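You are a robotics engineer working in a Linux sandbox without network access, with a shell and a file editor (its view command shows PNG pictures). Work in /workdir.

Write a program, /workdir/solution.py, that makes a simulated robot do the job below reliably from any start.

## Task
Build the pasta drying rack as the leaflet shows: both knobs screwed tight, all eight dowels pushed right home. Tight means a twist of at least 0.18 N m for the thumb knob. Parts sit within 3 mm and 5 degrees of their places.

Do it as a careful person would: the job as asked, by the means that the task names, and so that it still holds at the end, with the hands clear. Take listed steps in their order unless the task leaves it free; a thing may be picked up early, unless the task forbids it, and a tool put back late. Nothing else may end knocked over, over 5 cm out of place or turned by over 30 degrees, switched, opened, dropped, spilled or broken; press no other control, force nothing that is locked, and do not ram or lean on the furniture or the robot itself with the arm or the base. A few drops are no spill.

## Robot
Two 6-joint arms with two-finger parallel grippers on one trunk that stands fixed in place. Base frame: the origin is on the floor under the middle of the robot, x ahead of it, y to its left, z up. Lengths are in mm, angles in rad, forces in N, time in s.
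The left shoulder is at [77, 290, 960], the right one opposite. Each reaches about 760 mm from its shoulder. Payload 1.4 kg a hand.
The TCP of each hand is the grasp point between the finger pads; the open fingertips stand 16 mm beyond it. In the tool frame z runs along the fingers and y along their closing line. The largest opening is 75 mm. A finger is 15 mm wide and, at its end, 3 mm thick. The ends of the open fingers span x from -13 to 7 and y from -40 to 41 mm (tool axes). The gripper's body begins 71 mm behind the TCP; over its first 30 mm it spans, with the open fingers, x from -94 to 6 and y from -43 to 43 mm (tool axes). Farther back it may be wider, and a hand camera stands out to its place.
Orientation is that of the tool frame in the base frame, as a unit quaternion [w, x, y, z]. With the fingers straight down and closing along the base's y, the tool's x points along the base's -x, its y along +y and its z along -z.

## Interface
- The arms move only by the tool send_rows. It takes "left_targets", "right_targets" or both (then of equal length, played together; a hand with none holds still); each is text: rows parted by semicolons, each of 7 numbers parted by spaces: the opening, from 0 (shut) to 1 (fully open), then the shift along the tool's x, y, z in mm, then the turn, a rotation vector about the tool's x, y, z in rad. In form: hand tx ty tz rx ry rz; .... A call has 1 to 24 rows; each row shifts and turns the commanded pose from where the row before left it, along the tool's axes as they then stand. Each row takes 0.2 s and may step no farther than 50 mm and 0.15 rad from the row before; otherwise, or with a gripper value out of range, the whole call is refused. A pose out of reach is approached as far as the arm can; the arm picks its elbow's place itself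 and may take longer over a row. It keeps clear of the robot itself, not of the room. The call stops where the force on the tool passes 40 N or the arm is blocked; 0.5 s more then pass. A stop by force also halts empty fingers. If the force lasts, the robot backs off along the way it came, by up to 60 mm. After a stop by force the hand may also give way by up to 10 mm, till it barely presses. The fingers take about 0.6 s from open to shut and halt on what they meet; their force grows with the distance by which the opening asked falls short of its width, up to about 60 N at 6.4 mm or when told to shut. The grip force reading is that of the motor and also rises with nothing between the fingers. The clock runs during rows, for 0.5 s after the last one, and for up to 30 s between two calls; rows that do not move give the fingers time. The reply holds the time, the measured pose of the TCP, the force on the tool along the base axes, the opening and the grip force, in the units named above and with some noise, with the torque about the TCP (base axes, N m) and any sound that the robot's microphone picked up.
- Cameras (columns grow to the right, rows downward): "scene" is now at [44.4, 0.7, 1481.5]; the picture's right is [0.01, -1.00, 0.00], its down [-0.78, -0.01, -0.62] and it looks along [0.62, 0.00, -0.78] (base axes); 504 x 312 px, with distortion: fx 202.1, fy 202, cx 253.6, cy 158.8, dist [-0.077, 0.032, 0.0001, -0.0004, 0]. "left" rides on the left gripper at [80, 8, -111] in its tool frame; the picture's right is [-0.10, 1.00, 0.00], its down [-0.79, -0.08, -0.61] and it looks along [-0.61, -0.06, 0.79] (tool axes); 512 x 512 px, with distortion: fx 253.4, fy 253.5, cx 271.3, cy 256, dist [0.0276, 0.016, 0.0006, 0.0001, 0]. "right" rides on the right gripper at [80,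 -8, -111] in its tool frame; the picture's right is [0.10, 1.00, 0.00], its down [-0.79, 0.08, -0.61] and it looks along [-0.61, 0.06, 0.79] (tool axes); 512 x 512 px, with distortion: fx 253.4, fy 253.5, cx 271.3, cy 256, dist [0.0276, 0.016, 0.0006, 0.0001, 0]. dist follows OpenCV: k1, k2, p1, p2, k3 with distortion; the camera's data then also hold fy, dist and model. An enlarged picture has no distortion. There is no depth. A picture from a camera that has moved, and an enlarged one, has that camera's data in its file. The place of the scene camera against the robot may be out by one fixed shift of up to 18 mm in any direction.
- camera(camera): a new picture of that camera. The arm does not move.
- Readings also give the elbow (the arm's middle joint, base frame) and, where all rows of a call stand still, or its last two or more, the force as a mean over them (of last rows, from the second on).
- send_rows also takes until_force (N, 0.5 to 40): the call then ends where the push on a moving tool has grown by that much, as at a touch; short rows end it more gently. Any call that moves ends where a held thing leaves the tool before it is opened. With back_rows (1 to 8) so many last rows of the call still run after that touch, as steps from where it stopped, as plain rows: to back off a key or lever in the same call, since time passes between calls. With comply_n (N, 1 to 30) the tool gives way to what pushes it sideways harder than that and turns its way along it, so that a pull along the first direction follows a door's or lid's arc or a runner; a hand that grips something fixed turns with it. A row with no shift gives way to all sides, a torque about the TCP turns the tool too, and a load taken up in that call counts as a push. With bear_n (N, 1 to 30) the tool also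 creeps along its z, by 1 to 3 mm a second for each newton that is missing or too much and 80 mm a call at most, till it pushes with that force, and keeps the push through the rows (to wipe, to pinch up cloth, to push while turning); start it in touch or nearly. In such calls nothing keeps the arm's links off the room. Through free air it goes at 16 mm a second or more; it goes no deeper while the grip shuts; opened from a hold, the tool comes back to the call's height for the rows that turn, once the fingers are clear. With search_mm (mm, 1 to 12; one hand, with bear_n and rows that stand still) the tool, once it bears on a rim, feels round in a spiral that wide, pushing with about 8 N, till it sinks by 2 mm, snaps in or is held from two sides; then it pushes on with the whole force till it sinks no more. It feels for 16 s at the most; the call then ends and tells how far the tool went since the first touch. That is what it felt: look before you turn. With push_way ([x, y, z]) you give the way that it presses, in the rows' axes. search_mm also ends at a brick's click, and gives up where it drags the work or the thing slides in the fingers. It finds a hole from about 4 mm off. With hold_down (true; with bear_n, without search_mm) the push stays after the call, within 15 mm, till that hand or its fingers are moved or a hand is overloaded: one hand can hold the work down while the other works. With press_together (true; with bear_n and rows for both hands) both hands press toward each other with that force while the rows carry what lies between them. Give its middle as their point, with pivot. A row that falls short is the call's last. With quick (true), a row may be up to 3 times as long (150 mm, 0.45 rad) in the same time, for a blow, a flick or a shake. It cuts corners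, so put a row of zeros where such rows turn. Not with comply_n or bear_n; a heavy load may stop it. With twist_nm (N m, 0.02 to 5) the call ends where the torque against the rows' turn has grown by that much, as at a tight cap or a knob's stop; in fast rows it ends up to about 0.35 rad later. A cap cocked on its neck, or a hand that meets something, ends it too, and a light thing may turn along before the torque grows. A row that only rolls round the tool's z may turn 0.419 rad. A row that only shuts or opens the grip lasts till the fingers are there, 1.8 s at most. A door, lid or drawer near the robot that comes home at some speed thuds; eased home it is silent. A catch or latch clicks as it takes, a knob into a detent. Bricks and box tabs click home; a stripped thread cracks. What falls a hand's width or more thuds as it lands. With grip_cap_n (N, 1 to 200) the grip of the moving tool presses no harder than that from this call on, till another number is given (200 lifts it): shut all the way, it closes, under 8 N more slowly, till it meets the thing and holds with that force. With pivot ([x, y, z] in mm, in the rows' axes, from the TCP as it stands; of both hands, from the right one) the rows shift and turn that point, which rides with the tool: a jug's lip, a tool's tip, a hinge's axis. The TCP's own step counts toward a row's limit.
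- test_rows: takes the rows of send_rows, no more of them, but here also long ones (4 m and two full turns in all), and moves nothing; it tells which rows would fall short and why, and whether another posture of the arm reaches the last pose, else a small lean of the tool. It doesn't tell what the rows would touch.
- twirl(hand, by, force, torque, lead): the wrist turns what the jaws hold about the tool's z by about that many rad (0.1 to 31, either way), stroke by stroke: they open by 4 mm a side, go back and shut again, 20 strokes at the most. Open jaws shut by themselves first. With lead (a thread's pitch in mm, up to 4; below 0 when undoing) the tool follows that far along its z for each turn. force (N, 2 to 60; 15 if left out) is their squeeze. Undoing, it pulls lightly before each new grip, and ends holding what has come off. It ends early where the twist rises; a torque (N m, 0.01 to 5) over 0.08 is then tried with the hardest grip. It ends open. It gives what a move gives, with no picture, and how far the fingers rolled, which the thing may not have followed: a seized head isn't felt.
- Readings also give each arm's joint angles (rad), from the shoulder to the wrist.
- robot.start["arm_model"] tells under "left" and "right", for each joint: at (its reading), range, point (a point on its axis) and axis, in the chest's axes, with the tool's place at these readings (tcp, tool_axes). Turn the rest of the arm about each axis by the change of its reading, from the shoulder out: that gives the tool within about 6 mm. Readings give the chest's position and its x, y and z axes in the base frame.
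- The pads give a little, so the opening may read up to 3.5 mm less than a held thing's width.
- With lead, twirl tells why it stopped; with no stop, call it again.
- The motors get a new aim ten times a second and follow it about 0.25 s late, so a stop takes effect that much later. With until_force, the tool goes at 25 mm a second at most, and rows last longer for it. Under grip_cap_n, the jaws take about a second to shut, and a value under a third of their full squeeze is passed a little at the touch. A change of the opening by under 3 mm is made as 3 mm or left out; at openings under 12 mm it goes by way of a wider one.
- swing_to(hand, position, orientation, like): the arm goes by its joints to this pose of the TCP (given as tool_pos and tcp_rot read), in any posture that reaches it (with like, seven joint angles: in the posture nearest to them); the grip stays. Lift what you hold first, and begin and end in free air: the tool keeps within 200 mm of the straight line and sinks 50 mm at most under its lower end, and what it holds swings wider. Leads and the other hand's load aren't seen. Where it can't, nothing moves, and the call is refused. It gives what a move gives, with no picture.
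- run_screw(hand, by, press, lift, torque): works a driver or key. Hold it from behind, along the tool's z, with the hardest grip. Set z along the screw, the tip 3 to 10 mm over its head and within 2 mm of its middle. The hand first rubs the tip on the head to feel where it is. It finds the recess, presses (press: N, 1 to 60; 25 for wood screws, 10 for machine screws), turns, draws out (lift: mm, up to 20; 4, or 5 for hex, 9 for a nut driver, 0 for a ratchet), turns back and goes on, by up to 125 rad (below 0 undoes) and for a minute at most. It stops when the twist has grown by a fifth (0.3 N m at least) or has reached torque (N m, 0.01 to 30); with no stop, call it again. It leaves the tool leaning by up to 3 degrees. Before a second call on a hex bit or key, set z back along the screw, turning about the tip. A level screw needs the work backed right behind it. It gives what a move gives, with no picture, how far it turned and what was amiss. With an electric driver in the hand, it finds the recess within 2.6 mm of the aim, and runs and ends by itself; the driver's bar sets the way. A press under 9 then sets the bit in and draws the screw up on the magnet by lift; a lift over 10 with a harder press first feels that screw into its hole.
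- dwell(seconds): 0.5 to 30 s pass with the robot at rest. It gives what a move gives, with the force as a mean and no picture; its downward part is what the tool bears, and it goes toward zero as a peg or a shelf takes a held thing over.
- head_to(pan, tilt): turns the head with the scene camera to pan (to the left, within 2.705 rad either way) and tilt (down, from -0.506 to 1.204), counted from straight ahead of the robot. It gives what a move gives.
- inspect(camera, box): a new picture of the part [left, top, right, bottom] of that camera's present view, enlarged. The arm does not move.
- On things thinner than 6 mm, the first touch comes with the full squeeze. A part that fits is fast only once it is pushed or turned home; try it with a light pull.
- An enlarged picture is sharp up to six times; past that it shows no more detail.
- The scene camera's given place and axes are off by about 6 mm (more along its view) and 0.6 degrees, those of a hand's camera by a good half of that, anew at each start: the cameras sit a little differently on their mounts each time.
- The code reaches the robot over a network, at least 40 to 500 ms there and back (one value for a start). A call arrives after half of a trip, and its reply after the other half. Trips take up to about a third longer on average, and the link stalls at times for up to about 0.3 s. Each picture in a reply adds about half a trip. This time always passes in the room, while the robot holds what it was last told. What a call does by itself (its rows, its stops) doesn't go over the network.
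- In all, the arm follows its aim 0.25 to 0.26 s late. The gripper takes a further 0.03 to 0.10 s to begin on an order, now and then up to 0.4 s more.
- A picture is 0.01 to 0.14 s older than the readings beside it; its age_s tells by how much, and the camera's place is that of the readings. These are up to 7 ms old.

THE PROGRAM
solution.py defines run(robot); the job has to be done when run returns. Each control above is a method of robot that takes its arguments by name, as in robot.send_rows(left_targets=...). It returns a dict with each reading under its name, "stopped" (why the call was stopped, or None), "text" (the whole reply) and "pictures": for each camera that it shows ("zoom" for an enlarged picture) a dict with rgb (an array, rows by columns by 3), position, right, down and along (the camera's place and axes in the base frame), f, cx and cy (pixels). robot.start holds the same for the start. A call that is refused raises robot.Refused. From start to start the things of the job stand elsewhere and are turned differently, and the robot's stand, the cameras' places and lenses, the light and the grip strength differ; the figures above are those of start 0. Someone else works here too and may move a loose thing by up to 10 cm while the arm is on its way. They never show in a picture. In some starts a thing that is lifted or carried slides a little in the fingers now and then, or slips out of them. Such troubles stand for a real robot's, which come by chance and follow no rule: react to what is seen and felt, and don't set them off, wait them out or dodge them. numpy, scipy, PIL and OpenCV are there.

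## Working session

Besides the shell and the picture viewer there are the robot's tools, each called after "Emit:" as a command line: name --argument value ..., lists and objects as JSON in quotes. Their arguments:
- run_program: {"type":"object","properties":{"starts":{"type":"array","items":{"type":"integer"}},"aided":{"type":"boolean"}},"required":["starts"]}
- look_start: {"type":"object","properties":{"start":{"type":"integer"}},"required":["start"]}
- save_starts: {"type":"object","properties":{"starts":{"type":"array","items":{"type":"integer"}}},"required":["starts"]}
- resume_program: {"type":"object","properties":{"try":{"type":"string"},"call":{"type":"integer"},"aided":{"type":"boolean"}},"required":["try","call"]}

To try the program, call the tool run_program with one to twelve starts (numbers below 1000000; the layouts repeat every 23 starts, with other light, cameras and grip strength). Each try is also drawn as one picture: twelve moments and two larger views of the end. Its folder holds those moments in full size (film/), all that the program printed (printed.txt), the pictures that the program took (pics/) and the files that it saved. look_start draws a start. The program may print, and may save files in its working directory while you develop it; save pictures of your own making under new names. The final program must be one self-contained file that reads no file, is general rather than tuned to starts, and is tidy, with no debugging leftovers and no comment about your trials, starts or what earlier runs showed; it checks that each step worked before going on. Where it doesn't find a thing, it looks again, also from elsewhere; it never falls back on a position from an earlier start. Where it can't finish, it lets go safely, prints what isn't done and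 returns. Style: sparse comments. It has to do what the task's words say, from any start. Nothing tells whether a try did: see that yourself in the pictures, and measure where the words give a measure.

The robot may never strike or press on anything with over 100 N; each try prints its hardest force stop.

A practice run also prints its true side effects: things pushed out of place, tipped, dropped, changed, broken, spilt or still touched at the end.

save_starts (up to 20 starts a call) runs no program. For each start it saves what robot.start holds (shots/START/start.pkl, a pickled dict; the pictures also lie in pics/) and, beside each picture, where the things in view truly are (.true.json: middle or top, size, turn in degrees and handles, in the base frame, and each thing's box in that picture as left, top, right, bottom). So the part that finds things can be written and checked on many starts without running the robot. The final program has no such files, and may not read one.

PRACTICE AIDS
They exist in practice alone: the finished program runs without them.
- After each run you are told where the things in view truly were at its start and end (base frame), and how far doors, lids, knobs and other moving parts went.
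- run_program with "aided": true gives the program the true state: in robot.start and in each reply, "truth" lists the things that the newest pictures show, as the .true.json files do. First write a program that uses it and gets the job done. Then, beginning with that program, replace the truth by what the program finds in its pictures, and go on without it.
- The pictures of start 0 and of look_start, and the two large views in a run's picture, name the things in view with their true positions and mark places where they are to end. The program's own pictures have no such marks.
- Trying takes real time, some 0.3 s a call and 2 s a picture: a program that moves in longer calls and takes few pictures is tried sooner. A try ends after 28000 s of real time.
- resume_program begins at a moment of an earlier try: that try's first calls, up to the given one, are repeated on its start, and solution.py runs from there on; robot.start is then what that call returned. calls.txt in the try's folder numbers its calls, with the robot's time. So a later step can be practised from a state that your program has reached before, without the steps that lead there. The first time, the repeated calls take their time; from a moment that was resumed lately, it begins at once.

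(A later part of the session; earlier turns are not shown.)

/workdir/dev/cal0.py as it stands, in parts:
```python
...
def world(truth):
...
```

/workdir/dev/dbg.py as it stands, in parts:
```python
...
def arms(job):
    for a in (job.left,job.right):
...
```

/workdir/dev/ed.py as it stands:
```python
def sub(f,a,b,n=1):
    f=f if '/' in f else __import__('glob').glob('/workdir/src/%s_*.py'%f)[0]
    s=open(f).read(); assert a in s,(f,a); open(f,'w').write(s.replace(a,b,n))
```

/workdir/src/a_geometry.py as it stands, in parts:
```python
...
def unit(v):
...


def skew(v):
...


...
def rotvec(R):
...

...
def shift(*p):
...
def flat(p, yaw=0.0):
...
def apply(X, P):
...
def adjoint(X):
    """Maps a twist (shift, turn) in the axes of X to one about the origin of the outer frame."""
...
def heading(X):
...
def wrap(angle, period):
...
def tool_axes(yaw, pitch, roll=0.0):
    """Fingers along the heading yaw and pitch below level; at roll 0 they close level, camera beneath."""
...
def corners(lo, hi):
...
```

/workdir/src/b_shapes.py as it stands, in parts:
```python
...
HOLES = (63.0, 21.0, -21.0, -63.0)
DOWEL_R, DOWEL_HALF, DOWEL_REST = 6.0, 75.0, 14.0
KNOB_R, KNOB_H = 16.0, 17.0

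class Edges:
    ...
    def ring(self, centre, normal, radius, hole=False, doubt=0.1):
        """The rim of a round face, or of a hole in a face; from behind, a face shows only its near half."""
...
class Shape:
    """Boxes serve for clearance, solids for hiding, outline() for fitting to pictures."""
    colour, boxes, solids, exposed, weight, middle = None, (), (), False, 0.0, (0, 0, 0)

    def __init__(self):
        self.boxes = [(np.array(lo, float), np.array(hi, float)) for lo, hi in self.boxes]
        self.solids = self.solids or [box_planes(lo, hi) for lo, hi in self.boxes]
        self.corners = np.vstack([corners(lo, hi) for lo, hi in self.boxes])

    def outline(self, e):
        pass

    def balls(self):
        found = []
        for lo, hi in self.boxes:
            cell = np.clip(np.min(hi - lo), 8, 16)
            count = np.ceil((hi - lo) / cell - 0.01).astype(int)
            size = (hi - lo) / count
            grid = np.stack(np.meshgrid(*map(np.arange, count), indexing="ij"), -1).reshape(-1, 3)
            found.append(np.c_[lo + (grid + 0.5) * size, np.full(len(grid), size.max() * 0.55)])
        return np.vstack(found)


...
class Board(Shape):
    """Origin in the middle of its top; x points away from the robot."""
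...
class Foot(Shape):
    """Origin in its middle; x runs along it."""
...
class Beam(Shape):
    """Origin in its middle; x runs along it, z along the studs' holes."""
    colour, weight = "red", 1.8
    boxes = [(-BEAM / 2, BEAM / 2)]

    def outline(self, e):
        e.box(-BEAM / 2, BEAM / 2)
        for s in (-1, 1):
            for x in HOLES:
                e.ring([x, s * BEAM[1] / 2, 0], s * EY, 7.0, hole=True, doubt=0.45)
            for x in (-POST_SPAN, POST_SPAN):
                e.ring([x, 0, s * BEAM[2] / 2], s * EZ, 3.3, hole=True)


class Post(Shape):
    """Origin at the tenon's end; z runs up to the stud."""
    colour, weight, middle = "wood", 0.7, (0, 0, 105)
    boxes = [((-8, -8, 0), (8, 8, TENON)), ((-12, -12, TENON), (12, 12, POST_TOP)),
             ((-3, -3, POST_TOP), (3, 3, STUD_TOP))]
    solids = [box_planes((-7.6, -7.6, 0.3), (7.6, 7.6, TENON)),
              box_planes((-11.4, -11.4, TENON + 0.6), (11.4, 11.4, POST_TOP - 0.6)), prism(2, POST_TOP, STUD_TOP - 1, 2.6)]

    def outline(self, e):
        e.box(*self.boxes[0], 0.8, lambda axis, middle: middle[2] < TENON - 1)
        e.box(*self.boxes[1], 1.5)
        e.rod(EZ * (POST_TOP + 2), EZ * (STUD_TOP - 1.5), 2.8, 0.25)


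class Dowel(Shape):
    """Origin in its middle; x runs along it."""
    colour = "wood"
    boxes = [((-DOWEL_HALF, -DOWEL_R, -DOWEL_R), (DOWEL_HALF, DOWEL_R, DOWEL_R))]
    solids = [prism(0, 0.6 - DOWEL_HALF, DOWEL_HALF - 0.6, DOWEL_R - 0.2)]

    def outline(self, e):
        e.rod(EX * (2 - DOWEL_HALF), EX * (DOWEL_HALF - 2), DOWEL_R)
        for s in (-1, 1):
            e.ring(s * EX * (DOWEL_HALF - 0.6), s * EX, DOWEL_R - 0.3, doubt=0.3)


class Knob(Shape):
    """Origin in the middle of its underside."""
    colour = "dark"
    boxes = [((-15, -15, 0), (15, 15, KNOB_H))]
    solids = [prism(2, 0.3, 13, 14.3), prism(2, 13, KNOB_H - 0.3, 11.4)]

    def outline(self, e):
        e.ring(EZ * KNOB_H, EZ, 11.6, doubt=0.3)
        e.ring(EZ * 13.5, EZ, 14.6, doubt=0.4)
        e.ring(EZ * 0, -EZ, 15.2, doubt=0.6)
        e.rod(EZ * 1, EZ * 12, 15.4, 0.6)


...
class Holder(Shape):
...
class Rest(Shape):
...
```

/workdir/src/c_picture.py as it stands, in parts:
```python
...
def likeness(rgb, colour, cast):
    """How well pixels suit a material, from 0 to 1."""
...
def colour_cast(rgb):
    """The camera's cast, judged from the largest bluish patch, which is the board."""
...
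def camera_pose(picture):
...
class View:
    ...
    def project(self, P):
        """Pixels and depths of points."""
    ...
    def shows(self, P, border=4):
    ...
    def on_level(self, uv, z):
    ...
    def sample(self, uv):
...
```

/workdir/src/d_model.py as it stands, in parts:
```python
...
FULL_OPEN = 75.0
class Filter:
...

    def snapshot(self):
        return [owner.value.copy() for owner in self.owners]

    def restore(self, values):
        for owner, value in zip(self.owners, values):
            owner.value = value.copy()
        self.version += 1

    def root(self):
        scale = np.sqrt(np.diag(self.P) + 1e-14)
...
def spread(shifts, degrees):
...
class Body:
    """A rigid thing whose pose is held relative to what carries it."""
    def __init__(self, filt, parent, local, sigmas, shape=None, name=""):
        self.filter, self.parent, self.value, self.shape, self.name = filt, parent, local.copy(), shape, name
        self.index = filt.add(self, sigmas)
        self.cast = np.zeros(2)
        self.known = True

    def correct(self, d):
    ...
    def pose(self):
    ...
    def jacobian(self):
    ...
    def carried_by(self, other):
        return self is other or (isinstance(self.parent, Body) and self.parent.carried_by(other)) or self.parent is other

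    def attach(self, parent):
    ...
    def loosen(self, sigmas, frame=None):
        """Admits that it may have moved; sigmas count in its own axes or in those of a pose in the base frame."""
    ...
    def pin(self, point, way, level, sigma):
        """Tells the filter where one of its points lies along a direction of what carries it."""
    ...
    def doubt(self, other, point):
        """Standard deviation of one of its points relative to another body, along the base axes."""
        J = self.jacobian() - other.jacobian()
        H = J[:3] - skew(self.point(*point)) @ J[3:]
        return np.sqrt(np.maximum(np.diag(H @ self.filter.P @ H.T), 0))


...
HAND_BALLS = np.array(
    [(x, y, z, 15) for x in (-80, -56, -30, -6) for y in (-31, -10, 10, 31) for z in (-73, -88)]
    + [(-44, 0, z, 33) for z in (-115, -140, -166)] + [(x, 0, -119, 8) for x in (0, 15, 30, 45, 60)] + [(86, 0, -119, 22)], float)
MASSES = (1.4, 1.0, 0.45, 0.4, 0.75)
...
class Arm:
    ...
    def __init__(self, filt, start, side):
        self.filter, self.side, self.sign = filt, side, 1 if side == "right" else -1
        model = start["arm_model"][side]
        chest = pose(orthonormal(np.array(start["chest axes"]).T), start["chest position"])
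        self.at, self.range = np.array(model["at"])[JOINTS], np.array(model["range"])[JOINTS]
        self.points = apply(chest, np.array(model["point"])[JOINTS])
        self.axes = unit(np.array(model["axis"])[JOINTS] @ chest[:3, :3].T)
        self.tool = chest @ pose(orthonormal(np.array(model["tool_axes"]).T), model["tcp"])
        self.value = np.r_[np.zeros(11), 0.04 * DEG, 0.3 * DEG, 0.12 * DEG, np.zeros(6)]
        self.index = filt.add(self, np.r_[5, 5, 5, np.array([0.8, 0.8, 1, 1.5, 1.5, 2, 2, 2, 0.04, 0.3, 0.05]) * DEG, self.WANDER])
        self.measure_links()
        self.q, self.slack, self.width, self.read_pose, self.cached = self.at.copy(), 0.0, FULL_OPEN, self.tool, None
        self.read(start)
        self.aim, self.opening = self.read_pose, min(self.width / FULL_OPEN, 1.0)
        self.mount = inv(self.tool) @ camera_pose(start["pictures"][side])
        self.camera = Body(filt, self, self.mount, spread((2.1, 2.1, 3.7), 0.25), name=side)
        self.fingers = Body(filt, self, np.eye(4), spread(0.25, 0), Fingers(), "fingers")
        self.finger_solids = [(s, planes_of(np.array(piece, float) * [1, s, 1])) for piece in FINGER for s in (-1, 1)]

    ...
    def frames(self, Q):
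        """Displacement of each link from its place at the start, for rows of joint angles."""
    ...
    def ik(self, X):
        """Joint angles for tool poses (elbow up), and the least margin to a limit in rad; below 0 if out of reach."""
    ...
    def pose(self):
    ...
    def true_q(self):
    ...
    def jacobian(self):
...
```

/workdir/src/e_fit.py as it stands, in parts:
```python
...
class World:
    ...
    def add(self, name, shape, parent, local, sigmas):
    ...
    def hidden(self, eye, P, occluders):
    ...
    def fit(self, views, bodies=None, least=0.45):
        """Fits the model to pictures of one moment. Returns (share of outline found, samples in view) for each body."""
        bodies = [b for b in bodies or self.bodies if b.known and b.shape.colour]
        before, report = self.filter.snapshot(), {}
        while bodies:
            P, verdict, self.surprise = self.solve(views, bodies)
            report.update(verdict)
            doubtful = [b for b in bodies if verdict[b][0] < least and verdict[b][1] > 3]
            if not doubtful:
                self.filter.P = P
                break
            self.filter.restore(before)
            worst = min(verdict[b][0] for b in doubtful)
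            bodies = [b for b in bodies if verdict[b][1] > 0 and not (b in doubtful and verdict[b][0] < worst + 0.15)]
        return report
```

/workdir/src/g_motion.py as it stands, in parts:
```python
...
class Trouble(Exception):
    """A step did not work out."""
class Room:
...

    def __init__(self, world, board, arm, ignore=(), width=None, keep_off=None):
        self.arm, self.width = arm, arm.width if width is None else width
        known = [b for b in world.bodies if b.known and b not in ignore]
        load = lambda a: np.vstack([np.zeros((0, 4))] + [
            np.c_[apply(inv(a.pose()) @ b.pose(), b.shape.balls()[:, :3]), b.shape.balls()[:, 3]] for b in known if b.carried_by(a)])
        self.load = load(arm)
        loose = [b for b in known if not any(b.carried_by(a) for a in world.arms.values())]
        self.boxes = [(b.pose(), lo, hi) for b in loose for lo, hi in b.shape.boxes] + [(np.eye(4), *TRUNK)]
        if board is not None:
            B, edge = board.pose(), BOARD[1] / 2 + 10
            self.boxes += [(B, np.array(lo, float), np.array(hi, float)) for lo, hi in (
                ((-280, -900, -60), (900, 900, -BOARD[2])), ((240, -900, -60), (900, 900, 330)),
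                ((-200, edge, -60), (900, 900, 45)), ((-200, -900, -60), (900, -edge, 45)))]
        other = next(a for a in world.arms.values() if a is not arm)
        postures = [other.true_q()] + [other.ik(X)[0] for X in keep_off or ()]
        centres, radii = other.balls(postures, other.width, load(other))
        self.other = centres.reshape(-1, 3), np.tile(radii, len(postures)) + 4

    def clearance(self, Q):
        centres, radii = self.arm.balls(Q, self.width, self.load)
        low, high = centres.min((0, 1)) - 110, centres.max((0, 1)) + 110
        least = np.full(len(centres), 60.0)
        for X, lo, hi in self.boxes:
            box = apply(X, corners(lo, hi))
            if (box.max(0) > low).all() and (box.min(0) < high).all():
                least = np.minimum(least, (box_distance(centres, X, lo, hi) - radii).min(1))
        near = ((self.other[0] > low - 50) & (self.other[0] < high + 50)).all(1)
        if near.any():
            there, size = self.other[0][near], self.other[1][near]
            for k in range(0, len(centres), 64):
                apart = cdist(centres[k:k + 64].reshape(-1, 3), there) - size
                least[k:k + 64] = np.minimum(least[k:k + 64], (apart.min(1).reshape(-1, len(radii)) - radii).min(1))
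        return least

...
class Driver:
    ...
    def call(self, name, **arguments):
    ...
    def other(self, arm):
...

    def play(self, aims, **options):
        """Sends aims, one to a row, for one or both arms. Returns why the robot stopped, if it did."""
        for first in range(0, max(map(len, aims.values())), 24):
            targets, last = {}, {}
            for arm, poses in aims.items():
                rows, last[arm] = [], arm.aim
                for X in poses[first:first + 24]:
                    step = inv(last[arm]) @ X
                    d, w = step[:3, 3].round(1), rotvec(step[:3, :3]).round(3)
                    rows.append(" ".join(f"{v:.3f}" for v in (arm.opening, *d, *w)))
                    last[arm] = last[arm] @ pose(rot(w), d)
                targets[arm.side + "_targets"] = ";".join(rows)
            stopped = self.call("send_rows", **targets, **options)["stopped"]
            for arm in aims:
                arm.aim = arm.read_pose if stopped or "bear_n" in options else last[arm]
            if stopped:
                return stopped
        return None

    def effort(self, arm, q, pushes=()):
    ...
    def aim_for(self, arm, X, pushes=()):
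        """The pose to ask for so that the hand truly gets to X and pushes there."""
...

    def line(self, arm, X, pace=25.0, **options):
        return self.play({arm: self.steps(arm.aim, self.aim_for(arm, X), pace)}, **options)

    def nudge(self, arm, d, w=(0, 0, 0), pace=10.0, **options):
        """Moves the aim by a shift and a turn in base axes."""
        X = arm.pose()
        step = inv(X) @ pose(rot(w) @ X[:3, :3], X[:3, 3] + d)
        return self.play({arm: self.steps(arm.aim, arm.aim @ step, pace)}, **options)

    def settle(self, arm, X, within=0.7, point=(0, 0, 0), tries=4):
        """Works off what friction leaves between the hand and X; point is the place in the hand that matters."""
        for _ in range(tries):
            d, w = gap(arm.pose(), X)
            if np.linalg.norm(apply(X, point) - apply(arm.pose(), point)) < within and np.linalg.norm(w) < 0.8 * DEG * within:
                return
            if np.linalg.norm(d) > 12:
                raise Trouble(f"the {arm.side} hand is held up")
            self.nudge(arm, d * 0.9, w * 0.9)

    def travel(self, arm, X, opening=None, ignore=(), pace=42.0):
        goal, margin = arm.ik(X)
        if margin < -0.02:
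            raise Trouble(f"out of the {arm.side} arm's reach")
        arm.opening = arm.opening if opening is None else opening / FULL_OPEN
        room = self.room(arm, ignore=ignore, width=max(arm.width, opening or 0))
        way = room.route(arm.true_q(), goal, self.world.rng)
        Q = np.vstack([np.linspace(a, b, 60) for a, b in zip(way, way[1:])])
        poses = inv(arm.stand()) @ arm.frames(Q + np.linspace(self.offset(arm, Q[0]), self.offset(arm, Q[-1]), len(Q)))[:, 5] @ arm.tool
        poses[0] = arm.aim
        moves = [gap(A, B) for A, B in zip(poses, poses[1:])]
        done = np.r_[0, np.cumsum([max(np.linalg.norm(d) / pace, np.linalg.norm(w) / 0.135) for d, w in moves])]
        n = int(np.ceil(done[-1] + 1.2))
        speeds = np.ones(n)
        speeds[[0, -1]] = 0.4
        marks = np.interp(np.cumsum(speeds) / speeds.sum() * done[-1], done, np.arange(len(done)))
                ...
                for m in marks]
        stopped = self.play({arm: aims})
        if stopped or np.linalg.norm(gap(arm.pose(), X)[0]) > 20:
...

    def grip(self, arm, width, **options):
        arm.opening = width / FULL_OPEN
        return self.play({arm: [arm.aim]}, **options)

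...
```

```bash
cd /workdir
mkdir -p bak; cp -r src bak/src_a
cat > /tmp/e.py <<'E'
from ed import sub
sub('d','''    def snapshot(self):
        return [owner.value.copy() for owner in self.owners]

    def restore(self, values):
        for owner, value in zip(self.owners, values):
            owner.value = value.copy()
        self.version += 1
''','''    def snapshot(self):
        return self.P.copy(), [(owner.value.copy(), owner.parent) for owner in self.owners]

    def restore(self, snapshot):
        self.P = snapshot[0].copy()
        for owner, (value, parent) in zip(self.owners, snapshot[1]):
            owner.value, owner.parent = value.copy(), parent
        self.version += 1
''')
sub('d','''        self.cast = np.zeros(2)
        self.known = True
''','''        self.cast, self.known, self.fitted = np.zeros(2), True, False
''')
sub('d','''        return self is other or (isinstance(self.parent, Body) and self.parent.carried_by(other)) or self.parent is other
''','''        return other in (self, self.parent) or (isinstance(self.parent, Body) and self.parent.carried_by(other))

    def relabel(self, symmetry):
        """Turns its own axes by one of its symmetries."""
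        A, P = adjoint(inv(symmetry)), self.filter.P
        P[self.index, :] = A @ P[self.index, :]
        P[:, self.index] = P[:, self.index] @ A.T
        self.value = self.value @ symmetry
''')
sub('d','''        """Standard deviation of one of its points relative to another body, along the base axes."""
        J = self.jacobian() - other.jacobian()
        H = J[:3] - skew(self.point(*point)) @ J[3:]
        return np.sqrt(np.maximum(np.diag(H @ self.filter.P @ H.T), 0))
''','''        """Covariance of one of its points relative to another body, in the base axes."""
        J = self.jacobian() - other.jacobian()
        H = J[:3] - skew(self.point(*point)) @ J[3:]
        return H @ self.filter.P @ H.T
''')
sub('d','''        model = start["arm_model"][side]
''','''        self.parent = self.held = None
        model = start["arm_model"][side]
''')
sub('d','''    [(x, y, z, 15) for x in (-80, -56, -30, -6) for y in (-31, -10, 10, 31) for z in (-73, -88)]
    + [(-44, 0, z, 33) for z in (-115, -140, -166)] + [(x, 0, -119, 8) for x in (0, 15, 30, 45, 60)] + [(86, 0, -119, 22)], float)''',
'''    [(x, y, z, 17) for x in (-80, -56, -30, -6) for y in (-31, -10, 10, 31) for z in (-73, -88)]
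    + [(-44, 0, z, 37) for z in (-115, -140, -166)] + [(x, 0, -119, 12) for x in (0, 15, 30, 45, 60)] + [(86, 0, -119, 26)], float)''')
sub('e','''        return report
''','''        return report

    def fit_best(self, views, bodies, changes, edge=3.0):
        """Fits after each of the changes and keeps the best outcome; a later one has to be clearly better."""
        before, best = self.filter.snapshot(), None
        for change in changes:
            self.filter.restore(before)
            change()
            report = self.fit(views, bodies)
            merit = sum((agree - 0.5) * seen for agree, seen in report.values())
            if best is None or merit > best[0] + edge + 0.02 * abs(best[0]):
                best = merit, report, self.filter.snapshot()
        self.filter.restore(best[2])
        return best[1]
''')
sub('g','''    def __init__(self, world, board, arm, ignore=(), width=None, keep_off=None):''','''    def __init__(self, world, board, arm, ignore=(), width=None, keep_off=(), alone=False):''')
sub('g','''[other.ik(X)[0] for X in keep_off or ()]''','''[other.ik(X)[0] for X in keep_off]''')
sub('g','''        self.other = centres.reshape(-1, 3), np.tile(radii, len(postures)) + 4
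''','''        self.other = centres.reshape(-1, 3), np.tile(radii, len(postures))
        self.alone = alone
''')
sub('g','''        if near.any():''','''        if near.any() and not self.alone:''')
sub('g','''                arm.aim = arm.read_pose if stopped or "bear_n" in options else last[arm]
            if stopped:
                return stopped
        return None
''','''                arm.aim = arm.read_pose if stopped else last[arm]
            self.mind_grips()
            if stopped:
                return stopped
        return None

    def mind_grips(self):
        for arm in (self.left, self.right):
            body = arm.held
            if body is not None and arm.width < body.shape.width * 0.5:
                body.attach(self.board)
                arm.held, body.known = None, False
                raise Trouble(f"the {body.name} slipped out of the fingers")

    def resync(self, arm):
        """Gives the robot the aim as a whole, since it takes a new one of its own after a stop."""
        x, y, z, w = Rotation.from_matrix(arm.aim[:3, :3]).as_quat()
        try:
            self.call("swing_to", hand=arm.side, position=arm.aim[:3, 3].tolist(), orientation=[w, x, y, z])
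        except self.robot.Refused:
            pass
''')
sub('g','''    def play(self, aims, **options):
        """Sends aims, one to a row, for one or both arms. Returns why the robot stopped, if it did."""
        for first in range(0, max(map(len, aims.values())), 24):
            targets, last = {}, {}
            for arm, poses in aims.items():
                rows, last[arm] = [], arm.aim
                for X in poses[first:first + 24]:
                    step = inv(last[arm]) @ X
                    d, w = step[:3, 3].round(1), rotvec(step[:3, :3]).round(3)
                    rows.append(" ".join(f"{v:.3f}" for v in (arm.opening, *d, *w)))
                    last[arm] = last[arm] @ pose(rot(w), d)
                targets[arm.side + "_targets"] = ";".join(rows)
            stopped = self.call("send_rows", **targets, **options)["stopped"]
            for arm in aims:
                arm.aim = arm.read_pose if stopped else last[arm]
''','''    def play(self, arm, aims):
        """Sends aims, one to a row. Returns why the robot stopped, if it did."""
        for first in range(0, len(aims), 24):
            rows = []
            for X in aims[first:first + 24]:
                step = inv(arm.aim) @ X
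                d, w = step[:3, 3].round(1), rotvec(step[:3, :3]).round(3)
                rows.append(" ".join(f"{v:.3f}" for v in (arm.opening, *d, *w)))
                arm.aim = arm.aim @ pose(rot(w), d)
            stopped = self.call("send_rows", **{arm.side + "_targets": ";".join(rows)})["stopped"]
            if stopped:
                arm.aim = arm.read_pose
''')
sub('g','''    def line(self, arm, X, pace=25.0, **options):
        return self.play({arm: self.steps(arm.aim, self.aim_for(arm, X), pace)}, **options)

    def nudge(self, arm, d, w=(0, 0, 0), pace=10.0, **options):''','''    def line(self, arm, X, pace=25.0):
        return self.play(arm, self.steps(arm.aim, self.aim_for(arm, X), pace))

    def nudge(self, arm, d, w=(0, 0, 0), pace=10.0):''')
sub('g','''        return self.play({arm: self.steps(arm.aim, arm.aim @ step, pace)}, **options)''','''        return self.play(arm, self.steps(arm.aim, arm.aim @ step, pace))''')
sub('g','''            self.nudge(arm, d * 0.9, w * 0.9)''','''            self.nudge(arm, d * 0.7, w * 0.7)''')
sub('g','''self.play({arm: aims})''','''self.play(arm, aims)''')
sub('g','''    def grip(self, arm, width, **options):
        arm.opening = width / FULL_OPEN
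        return self.play({arm: [arm.aim]}, **options)''','''    def grip(self, arm, width, then=()):
        arm.opening = width / FULL_OPEN
        return self.play(arm, [arm.aim, *then])''')
sub('b','''    colour, boxes, solids, exposed, weight, middle = None, (), (), False, 0.0, (0, 0, 0)
''','''    colour, boxes, solids, exposed, weight, middle = None, (), (), False, 0.0, (0, 0, 0)
    width, opening = 0.0, 0.0
''')
sub('b','''    colour, weight = "red", 1.8
''','''    colour, weight, width, opening = "red", 1.8, BEAM[1], 70.0
''')
sub('b','''    colour, weight, middle = "wood", 0.7, (0, 0, 105)
''','''    colour, weight, middle, width, opening = "wood", 0.7, (0, 0, 105), 24.0, 50.0
''')
sub('b','''    colour = "wood"
    boxes = [((-DOWEL''','''    colour, weight, width, opening = "wood", 0.1, 2 * DOWEL_R, 30.0
    boxes = [((-DOWEL''')
sub('b','''    colour = "dark"
    boxes = [((-15, -15, 0)''','''    colour, weight, middle, width, opening = "dark", 0.1, (0, 0, 8), 31.0, 50.0
    boxes = [((-15, -15, 0)''')
sub('b','''DOWEL_R, DOWEL_HALF, DOWEL_REST = 6.0, 75.0, 14.0
KNOB_R, KNOB_H = 16.0, 17.0''','''DOWEL_R, DOWEL_HALF, DOWEL_REST, HOLE_DEPTH = 6.0, 75.0, 14.0, 20.0
KNOB_H, THREAD_TURNS = 17.0, 5.5''')
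E
PYTHONPATH=/workdir/dev python3 /tmp/e.py
cat > src/f_find.py <<'E'
from e_fit import *

CELL, UNSEEN = 2.0, 0.25


def patch(xs, ys, z):
    return [(x, y, z) for x in xs for y in ys]


def slab_pattern(length, width, z, clear=5.0):
    """Points on a flat top, and points round it that should be of another colour."""
    xs, ys = np.linspace(3 - length / 2, length / 2 - 3, 9), np.linspace(3 - width / 2, width / 2 - 3, 3)
    sides = patch(xs, (-width / 2 - clear, width / 2 + clear), z)
    return patch(xs, ys, z), sides + patch((-length / 2 - clear, length / 2 + clear), ys, z) * 2


def disc(radius, z, count=12):
    return [(radius * np.cos(t), radius * np.sin(t), z) for t in np.arange(count) * 2 * np.pi / count]


POST_PATTERN = [(x, 0, z) for x in (-9, 0) for z in (26, 38, 50, 62)], [(0, y, z) for y in (-23, 23) for z in (26, 38, 50)]
HOLDER_PATTERN = patch((-15,), (-12, 0, 12), 10) + patch((-8, 0), (-14, 14), 15)
REST_PATTERN = patch((-52, 52), (-17, -13, 13, 17), 11)
KNOB_PATTERN = disc(13, 10), disc(24, 9)
KNOB_TOP = disc(7, 16, 6)
HALF_TURN = np.arange(-90, 90, 3.0) * DEG


class Survey:
    """Pictures of the work area laid out as maps seen from above, to be searched for what is not yet known."""

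    def __init__(self, world, views, board):
        self.views, self.frame = views, board.pose()
        self.grid = np.stack(np.meshgrid(np.arange(-290, 250, CELL), np.arange(-510, 510, CELL), indexing="ij"), -1)
        self.shape, self.maps = self.grid.shape[:2], {}
        self.free = [self.unexplained(world, view, board) for view in views]

    @staticmethod
    def unexplained(world, view, board):
        free = np.ones(view.rgb.shape[:2], np.uint8)
        for body in world.bodies:
            for lo, hi in body.shape.boxes if body.known and body is not board else ():
                uv, depth = view.project(apply(body.pose(), corners(lo, hi)))
                if depth.min() > 20:
                    cv2.fillConvexPoly(free, cv2.convexHull(np.clip(uv, -3000, 3000).round().astype(np.int32)), 0)
        for arm in world.arms.values():
            centres, radii = arm.balls(arm.true_q(), arm.width)
            for uv, depth, radius in zip(*view.project(centres[0]), radii):
                if depth > 2 * radius and np.abs(uv).max() < 3000:
                    cv2.circle(free, tuple(uv.round().astype(int).tolist()), int(radius * view.f[0] / depth), 0, -1)
        return free

    def layer(self, colour, z):
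        if (colour, z) not in self.maps:
            P = apply(self.frame, np.dstack([self.grid, np.full(self.shape, z)]))
            total, count = np.zeros((2,) + self.shape, np.float32)
            for view, free in zip(self.views, self.free):
                uv, depth = view.project(P)
                uv = np.clip(uv, -10, 5000).astype(np.float32)
                shown = cv2.remap(free, uv[..., 0], uv[..., 1], cv2.INTER_NEAREST) * (depth > 20) * (view.f[0] / np.maximum(depth, 20)) ** 2
                total += shown * likeness(view.sample(uv), colour, view.camera.cast)
                count += shown
            self.maps[colour, z] = np.where(count > 0, total / np.maximum(count, 1e-6), UNSEEN).astype(np.float32)
        return self.maps[colour, z]

    def mean(self, colour, points, yaw=0.0):
        total = np.zeros(self.shape, np.float32)
        for x, y, z in np.array(points) @ rot(EZ * yaw).T:
            move = np.float32([[1, 0, -round(y / CELL)], [0, 1, -round(x / CELL)]])
            total += cv2.warpAffine(self.layer(colour, round(z)), move, self.shape[::-1], flags=cv2.INTER_NEAREST, borderValue=UNSEEN)
        return total / len(points)

    def at(self, colour, points, X):
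        cell = np.round((X[:2, 3] - self.grid[0, 0]) / CELL).astype(int)
        return self.mean(colour, points, heading(X))[tuple(cell)]

    def search(self, colour, inside, outside, yaws=(0.0,), count=1, apart=25.0, bonus=0.0):
        """The best places as (score, pose on the board)."""
        best, turn = np.full(self.shape, -9, np.float32), np.zeros(self.shape)
        for yaw in yaws:
            score = self.mean(colour, inside, yaw) - self.mean(colour, outside, yaw) + bonus
            turn[score > best] = yaw
            best = np.maximum(best, score)
        span, found = np.abs(np.array(inside)).max(0)[:2] + apart, []
        for _ in range(count):
            at = np.unravel_index(best.argmax(), self.shape)
            X = flat(np.r_[self.grid[at], 0], turn[at])
            found.append((float(best[at]), X))
            best[(np.abs((self.grid - self.grid[at]) @ X[:2, :2]) < span).all(-1)] = -9
        return found


def find_board(view):
    """The board's pose from its blue outline; its known size gives the height."""
    blue = (likeness(cv2.blur(view.rgb, (3, 3)), "blue", view.camera.cast) > 0.5).astype(np.uint8)
    blue = cv2.morphologyEx(blue, cv2.MORPH_OPEN, np.ones((2, 2)))
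    count, labels, stats, _ = cv2.connectedComponentsWithStats(blue)
    if count < 2 or stats[1:, 4].max() < 800:
        return None
    eye = view.camera.point()
    level = eye[2] - 700
    clouds = {k: view.on_level(np.argwhere(labels == k)[:, ::-1], level)[:, :2]
              for k in range(1, count) if stats[k, 4] > 0.1 * stats[1:, 4].max()}
    main = clouds[1 + stats[1:, 4].argmax()].mean(0)
    cloud = np.vstack([c for c in clouds.values() if (np.abs(c.mean(0) - main) < BOARD[:2] * [0.5, 0.8]).all()])
    centre, size, angle = cv2.minAreaRect(cloud.astype(np.float32))
    if abs(max(size) / max(min(size), 1) / (BOARD[1] / BOARD[0]) - 1) > 0.12:
        return None
    place = eye + (np.r_[centre, level] - eye) * BOARD[1] / max(size)
    return flat(place, wrap(angle * DEG + (np.pi / 2 if size[0] > size[1] else 0), np.pi))
E
cat > src/h_scene.py <<'E'
from g_motion import *

ON_BOARD = spread((5, 5, 0.15), (0.06, 0.06, 3))
PROPPED = spread((5, 5, 5), (5, 5, 3))
JOSTLED = spread((1.5, 1.5, 0), (0, 0, 1))
SHOVED = spread((8, 8, 1), (0.5, 0.5, 5))


def turned(axis, degrees):
    return pose(rot(axis * degrees * DEG))


class Scene(Driver):
    """Finds the parts and learns the errors of the arms and cameras."""

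    def cameras(self):
        return [self.left.camera, self.right.camera, self.world.head]

    def parts(self):
        return [self.foot, self.beam] + self.posts + self.dowels + self.knobs

    def park(self, arm):
        s = -arm.sign
        X = pose(tool_axes(-s * 10 * DEG, 70 * DEG), (270, s * 480, 1000))
        if np.linalg.norm(gap(arm.pose(), X)[0]) > 15:
            self.travel(arm, X)
            self.resync(arm)

    def park_both(self):
        try:
            self.park(self.left)
        except Trouble:
            self.park(self.right)
            self.park(self.left)
        self.park(self.right)

    def overview(self):
        """Enlarged pictures from the head that together cover the work area."""
        B = self.board.pose()
        tiles = [corners((-250, y - 170, 0), (170, y + 170, 0)) for y in (-300, 0, 300)]
        return [v for v in (self.view(self.world.head, apply(B, tile), 5) for tile in tiles) if v]

    def find_work_board(self):
        for pan, tilt in ((0.0, 0.95), (0.3, 0.95), (-0.3, 0.95), (0.0, 0.7), (0.0, 1.15)):
            self.call("head_to", pan=pan, tilt=tilt)
            picture = self.frames["scene"] = self.call("camera", camera="scene")["pictures"]["scene"]
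            if self.world.head is None:
                self.world.head = Body(self.world.filter, None, np.eye(4), np.zeros(6), name="scene")
            self.world.head.place(None, camera_pose(picture), spread((11, 11, 14), 0.45))
            view = View(picture, self.world.head)
            cast = colour_cast(view.rgb)
            if cast is None:
                continue
            view.camera.cast = cast
            X = find_board(view)
            if X is not None and view.shows(apply(X, Board().corners), 8).all():
                self.board = self.world.add("board", Board(), None, X, spread(18, (0.02, 0.02, 1.2)))
                self.world.fit(self.overview())
                return
        raise Trouble("the work board was not found")

    def list_parts(self):
        def unseen(name, shape, count):
            bodies = [self.world.add(name, shape, self.board, np.eye(4), np.zeros(6)) for _ in range(count)]
            for body in bodies:
                body.known = False
            return bodies

        (self.foot,), (self.beam,) = unseen("foot", Foot(), 1), unseen("beam", Beam(), 1)
        self.posts, self.dowels, self.knobs = unseen("post", Post(), 2), unseen("dowel", Dowel(), 8), unseen("knob", Knob(), 2)

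    def inside(self, X):
        """How far a pose on the board lies inside its edge, and the way out over the nearest edge."""
        room = BOARD[:2] / 2 - np.abs(X[:2, 3])
        axis = room.argmin()
        return room[axis], np.eye(3)[axis] * np.sign(X[axis, 3])

    def lying(self, X, *poses):
        """Guesses (pose on the board, doubt) for a part that lies at X in one of these ways."""
        X = shift(0, 0, -BOARD[2] * (self.inside(X)[0] < 0)) @ X
        return [(shift(0, 0, up) @ X @ local, sigmas) for up, sigmas in ((0, ON_BOARD), (5, PROPPED)) for local in poses]

    def sightings(self, name, survey, count):
        """Likely places of a kind of part, as (score, guesses, what it stands in)."""
        if name == "foot":
            return [(score, self.lying(X, shift(0, 0, FOOT[2] / 2)), None)
                    for score, X in survey.search("red", *slab_pattern(*FOOT), HALF_TURN, count)]
        if name == "beam":
            return [(score, self.lying(X, shift(0, 0, BEAM[2] / 2), shift(0, 0, BEAM[1] / 2) @ turned(EX, 90)), None)
                    for score, X in survey.search("red", *slab_pattern(*BEAM, 9), HALF_TURN, count)]
        if name == "post":
            fallen = [flat((0, 0, 12), yaw) @ turned(EY, 90) @ shift(0, 0, -103) for yaw in (0, np.pi)]
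            standing = survey.search("wood", *POST_PATTERN, count=count, bonus=survey.mean("dark", HOLDER_PATTERN) - 0.5)
            return [(score, [(X, spread((5, 5, 0.1), (0.6, 0.6, 1.4)))], Holder()) for score, X in standing] + [
                (score, self.lying(X, *fallen), None) for score, X in survey.search("wood", *slab_pattern(170, 24, 22, 9), HALF_TURN, count)]
        if name == "dowel":
            return [(score, [(X @ shift(0, 0, DOWEL_REST), spread((5, 5, 0.2), (0, 0.1, 2)))], Rest())
                    if survey.at("dark", REST_PATTERN, X) > 0.45 else (score, self.lying(X, shift(0, 0, DOWEL_R)), None)
                    for score, X in survey.search("wood", *slab_pattern(150, 12, 15, 8), HALF_TURN, count, 12)]
        plain, found = np.maximum(survey.mean("grey", KNOB_TOP), survey.mean("dark", KNOB_TOP)), []
        for score, X in survey.search("dark", *KNOB_PATTERN, count=count, apart=14, bonus=0.5 * plain - 0.3):
            room, out = self.inside(X)
            guesses = [(shift(0, 0, z) @ X, spread((5, 5, 0.15), (0.1, 0.1, 0)))
                       for z, possible in ((0, room > -6), (-BOARD[2], room < -6)) if possible]
            if -25 < room < 6:
                guesses += [(shift(-EZ * 4) @ X @ turned(np.cross(EZ, out), tilt), spread((4, 4, 2), (5, 5, 0))) for tilt in (25, 40)]
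            found.append((score, guesses, None))
        return found

    def search_for(self, missing, views):
        survey = Survey(self.world, views, self.board)
        for score, guesses, stand in sorted(self.sightings(missing[0].name, survey, len(missing) + 1), key=lambda s: -s[0]):
            if score < 0.3 or not missing:
                break
            body = missing[0]
            report = self.world.fit_best(views, [body], [lambda g=g: body.place(self.board, *g) for g in guesses])
            agree, seen = report.get(body, (0, 0))
            print('   sighting', body.name, round(score, 2), len(guesses), stand is not None, round(agree, 2), int(seen), body.point())
            body.known = agree > 0.55 and seen > 10
            if body.known:
                missing.pop(0)
                if stand is not None:
                    self.world.add("stand", stand, self.board, flat(body.value[:3, 3] * (1, 1, 0), heading(body.value)), np.zeros(6))

    def take_stock(self, needed):
        """Checks the parts against new pictures and searches for those that are gone, till needed() is true."""
        for arm in (None, self.left, self.right):
            views = self.overview()
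            if arm is not None:
                if arm.held or not self.vantage(arm, self.board.point(0, -arm.sign * 120, 0), arm.sign * 25, 55, 430):
                    continue
                views.append(self.view(arm.camera))
            for body in self.parts():
                if body.known and not body.fitted and body.parent is self.board:
                    group = [b for b in self.parts() if b.carried_by(body)]
                    changes = [lambda s=s: body.loosen(s, flat(body.point(*body.shape.middle))) for s in (JOSTLED, SHOVED)]
                    agree, seen = self.world.fit_best(views, group, changes).get(body, (0, 0))
                    body.known = agree > 0.55 or seen < 10
            for name in ("foot", "beam", "post", "dowel", "knob"):
                missing = [b for b in self.parts() if b.name == name and not b.known and not b.fitted]
                if missing:
                    self.search_for(missing, views)
            if arm is not None:
                self.park(arm)
            if needed():
                return

    def vantage(self, arm, points, azimuth, elevation, distance=260.0, roll=0.0, keep_off=()):
        """Brings a hand's camera to the clear place nearest to the wish (in degrees and mm) that shows the points."""
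        points = np.atleast_2d(points)
        steps = (range(-48, 49, 12), range(-24, 25, 8), (-40, 0, 40, 90, 150), (-40, -20, 0, 20, 40))
        away = np.stack(np.meshgrid(*steps), -1).reshape(-1, 4)
        wish = away[np.argsort(np.linalg.norm(away * (1, 1.3, 0.25, 0.5), axis=1))] + (azimuth, elevation + 90, distance, roll)
        sight = Rotation.from_euler("ZYZ", wish[:, [0, 1, 3]], degrees=True).as_matrix()
        eyes = points.mean(0) - sight[:, :, 2] * wish[:, 2:3]
        X = np.tile(np.eye(4), (len(wish), 1, 1))
        X[:, :3, :3] = sight @ rot(EY * 17 * DEG)
        X[:, :3, 3] = eyes - X[:, :3, :3] @ arm.camera.value[:3, 3]
        Q, margin = arm.ik(X)
        good = np.flatnonzero(margin > 0.08)[:400]
        if len(good):
            good = good[self.room(arm, keep_off=keep_off).clearance(Q[good]) > 26]
        occluders = self.world.occluders(arm.camera, arm)
        for k in good[:60]:
            if self.world.hidden(eyes[k], points + unit(eyes[k] - points) * 20, occluders).mean() < 0.3:
                self.travel(arm, X[k])
                return True
        return False

    def pictures(self, points, cameras=None, border=25.0):
        """Enlarged pictures of the points from each camera that has a clear view of some of them."""
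        points, views = np.atleast_2d(points), []
        for camera in cameras or self.cameras():
            if np.linalg.norm(camera.point() - points.mean(0)) < 480 or camera is self.world.head:
                views.append(self.view(camera, points, border))
        return [view for view in views if view]

    def calibrate(self, arm):
        target = self.board.point(0, -arm.sign * 60, 35)
        for azimuth, elevation, distance, roll in ((20, 50, 400, 0), (70, 30, 330, 45), (-5, 25, 330, -45), (50, 65, 290, -50),
                                                   (15, 55, 290, 60)):
            if self.vantage(arm, target, arm.sign * azimuth, elevation, distance, arm.sign * roll):
                view = self.view(arm.camera)
                cast = colour_cast(view.rgb)
                if cast is not None and not arm.camera.cast.any():
                    arm.camera.cast = cast
                self.world.fit([view], [arm.fingers], 0.75)
                self.world.fit([view])
        self.park(arm)
E
cat > src/i_hand.py <<'E'
from h_scene import *

IN_GRIP = spread((0.6, 2.5, 0.6), (1.5, 1, 2))
CREEPS = spread((0.3, 0.05, 0.3), (0.1, 0.3, 0.1))
SLID = spread((4, 0.2, 4), (0.5, 5, 0.5))
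FINGER_CORNER = np.array([6.0, 0, 16])
STAND_OFF, LIFT = 45.0, 48.0


def corner_at(R, point):
    """The tool pose that puts the fingers' lowest corner at the point."""
    return pose(R, np.asarray(point, float) - R @ FINGER_CORNER)


class Handler(Scene):
    """Plans grips, and takes and lets go of parts."""

    def plan(self, bodies, symmetries, grips, goals, enough=0.25):
        """The best (arm, body, symmetry, grip, number of the goal) to bring one of the bodies to one of the goals.

        Grips are (cost, tool pose in the body's axes); goals are (cost, the body's poses on the way in, ending at home).
        """
        held = [(arm, arm.held) for arm in (self.left, self.right) if arm.held in bodies]
        if held:
            symmetries, grips = [np.eye(4)], [(0.0, inv(held[0][1].value))]
        G, S = np.array([g for _, g in grips]), np.array(symmetries)
        placing = np.array([way for _, way in goals])[None] @ G[:, None, None]
        costs = np.array([c for c, _ in grips])[:, None] + np.array([c for c, _ in goals])
        options = []
        for arm, body in held or [(arm, body) for arm in (self.left, self.right) for body in bodies if body.known]:
            taking = body.pose() @ S[:, None] @ G
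            reach = np.min([arm.ik(X)[1] for X in (taking, taking @ shift(0, 0, -STAND_OFF), shift(0, 0, LIFT) @ taking)], 0)
            margin = np.minimum(np.where(bool(held), 1, reach)[..., None], arm.ik(placing)[1].min(-1))
            merit = np.minimum(margin, enough) + 0.05 * margin - costs
            options += [(merit[s, g, k], arm, body, s, g, k) for s, g, k in np.argwhere(margin > 0.04)]
        clear = {}

        def is_clear(key, arm, poses, **how):
            if key not in clear:
                clear[key] = self.room(arm, width=bodies[0].shape.opening, alone=True, **how).clearance(arm.ik(poses)[0]).min() > 1.2
            return clear[key]

        for _, arm, body, s, g, k in sorted(options, key=lambda option: -option[0]):
            X = body.pose() @ S[s] @ G[g]
            if (held or is_clear((arm, body, s, g), arm, np.array([X @ shift(0, 0, -back) for back in (0, 15, 30, STAND_OFF)]))) \
                    and is_clear((arm, g, k), arm, placing[g, k], ignore=[body]):
                print('   plan', arm.side, body.name, body.point(), s, g, k, round(_, 2))
                return arm, body, S[s], G[g], k
        return None

    def go(self, arm, X, opening=None):
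        """Travels, after sending the other arm away if it is in the way."""
        Q = arm.ik(X[None])[0]
        if self.room(arm).clearance(Q)[0] < min(self.room(arm, alone=True).clearance(Q)[0], 30):
            self.park(self.other(arm))
        try:
            self.travel(arm, X, opening)
        except NoWay:
            self.park(self.other(arm))
            self.travel(arm, X, opening)

    def take(self, arm, body, symmetry, grip):
        if arm.held is body:
            return
        shape = body.shape
        body.relabel(symmetry)
        self.go(arm, body.pose() @ grip @ shift(0, 0, -STAND_OFF), shape.opening)
        before = body.pose() @ grip
        views = self.pictures(apply(body.pose(), shape.corners), [arm.camera, self.world.head], 15)
        changes = [lambda s=s: body.loosen(s, flat(body.point(*shape.middle))) for s in (JOSTLED, SHOVED)]
        agree, seen = self.world.fit_best(views, None, changes).get(body, (0, 0))
        X = body.pose() @ grip
        if agree < 0.6 or np.linalg.norm(gap(before, X)[0]) > 9:
            raise Trouble(f"the {body.name} is not where it was")
        try:
            self.play(arm, [self.aim_for(arm, X @ shift(0, 0, -back)) for back in (35, 22, 12, 5, 2)])
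            self.settle(arm, X, 1.3)
            self.grip(arm, 0)
            if not shape.width - 4.5 < arm.width < shape.width + 2:
                raise Trouble(f"the {body.name} is not in the fingers")
        except Trouble:
            self.draw_back(arm, shape.opening)
            raise
        body.attach(arm)
        body.loosen(IN_GRIP, arm.pose())
        for point in shape.centre_line(apply(inv(body.value), (0, 0, 5))):
            body.pin(point, EY, 0.0, 0.25)
        arm.held = body
        self.line(arm, shift(0, 0, LIFT) @ arm.pose(), 10)

    def draw_back(self, arm, opening, back=STAND_OFF):
        arm.held = None
        self.grip(arm, opening)
        X = arm.pose()
        for up in (0, 0.5, 1):
            away = shift(0, 0, up * back) @ X @ shift(0, 0, (up - 1) * back)
            if arm.ik(away)[1] > 0:
                break
        self.line(arm, away, 15)

    def hand_for(self, arm, body, X):
        """The tool pose that puts a held body at X."""
        return X @ inv(body.pose()) @ arm.pose()
E
cat > /tmp/e.py <<'E'
from ed import sub
sub('g','''class Room:''','''class NoWay(Trouble):
    """An arm cannot get past what is round it."""


class Room:''')
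sub('g','''raise Trouble(f"no clear way''','''raise NoWay(f"no clear way''')
sub('b','''    def balls(self):
        found = []''','''    def centre_line(self, near):
        """Points of it that end midway between the pads when it is gripped near there."""
        return [near * EX + EX * along for along in (-5, 5)]

    def balls(self):
        found = []''')
sub('b','''    def outline(self, e):
        e.box(*self.boxes[0], 0.8''','''    def centre_line(self, near):
        return [near * EZ + EZ * along for along in (-5, 5)]

    def outline(self, e):
        e.box(*self.boxes[0], 0.8''')
sub('b','''    def outline(self, e):
        e.ring(EZ * KNOB_H''','''    def centre_line(self, near):
        return [EZ * 2, EZ * 12]

    def outline(self, e):
        e.ring(EZ * KNOB_H''')
E
PYTHONPATH=/workdir/dev python3 /tmp/e.py
```

```text
(no output)
```

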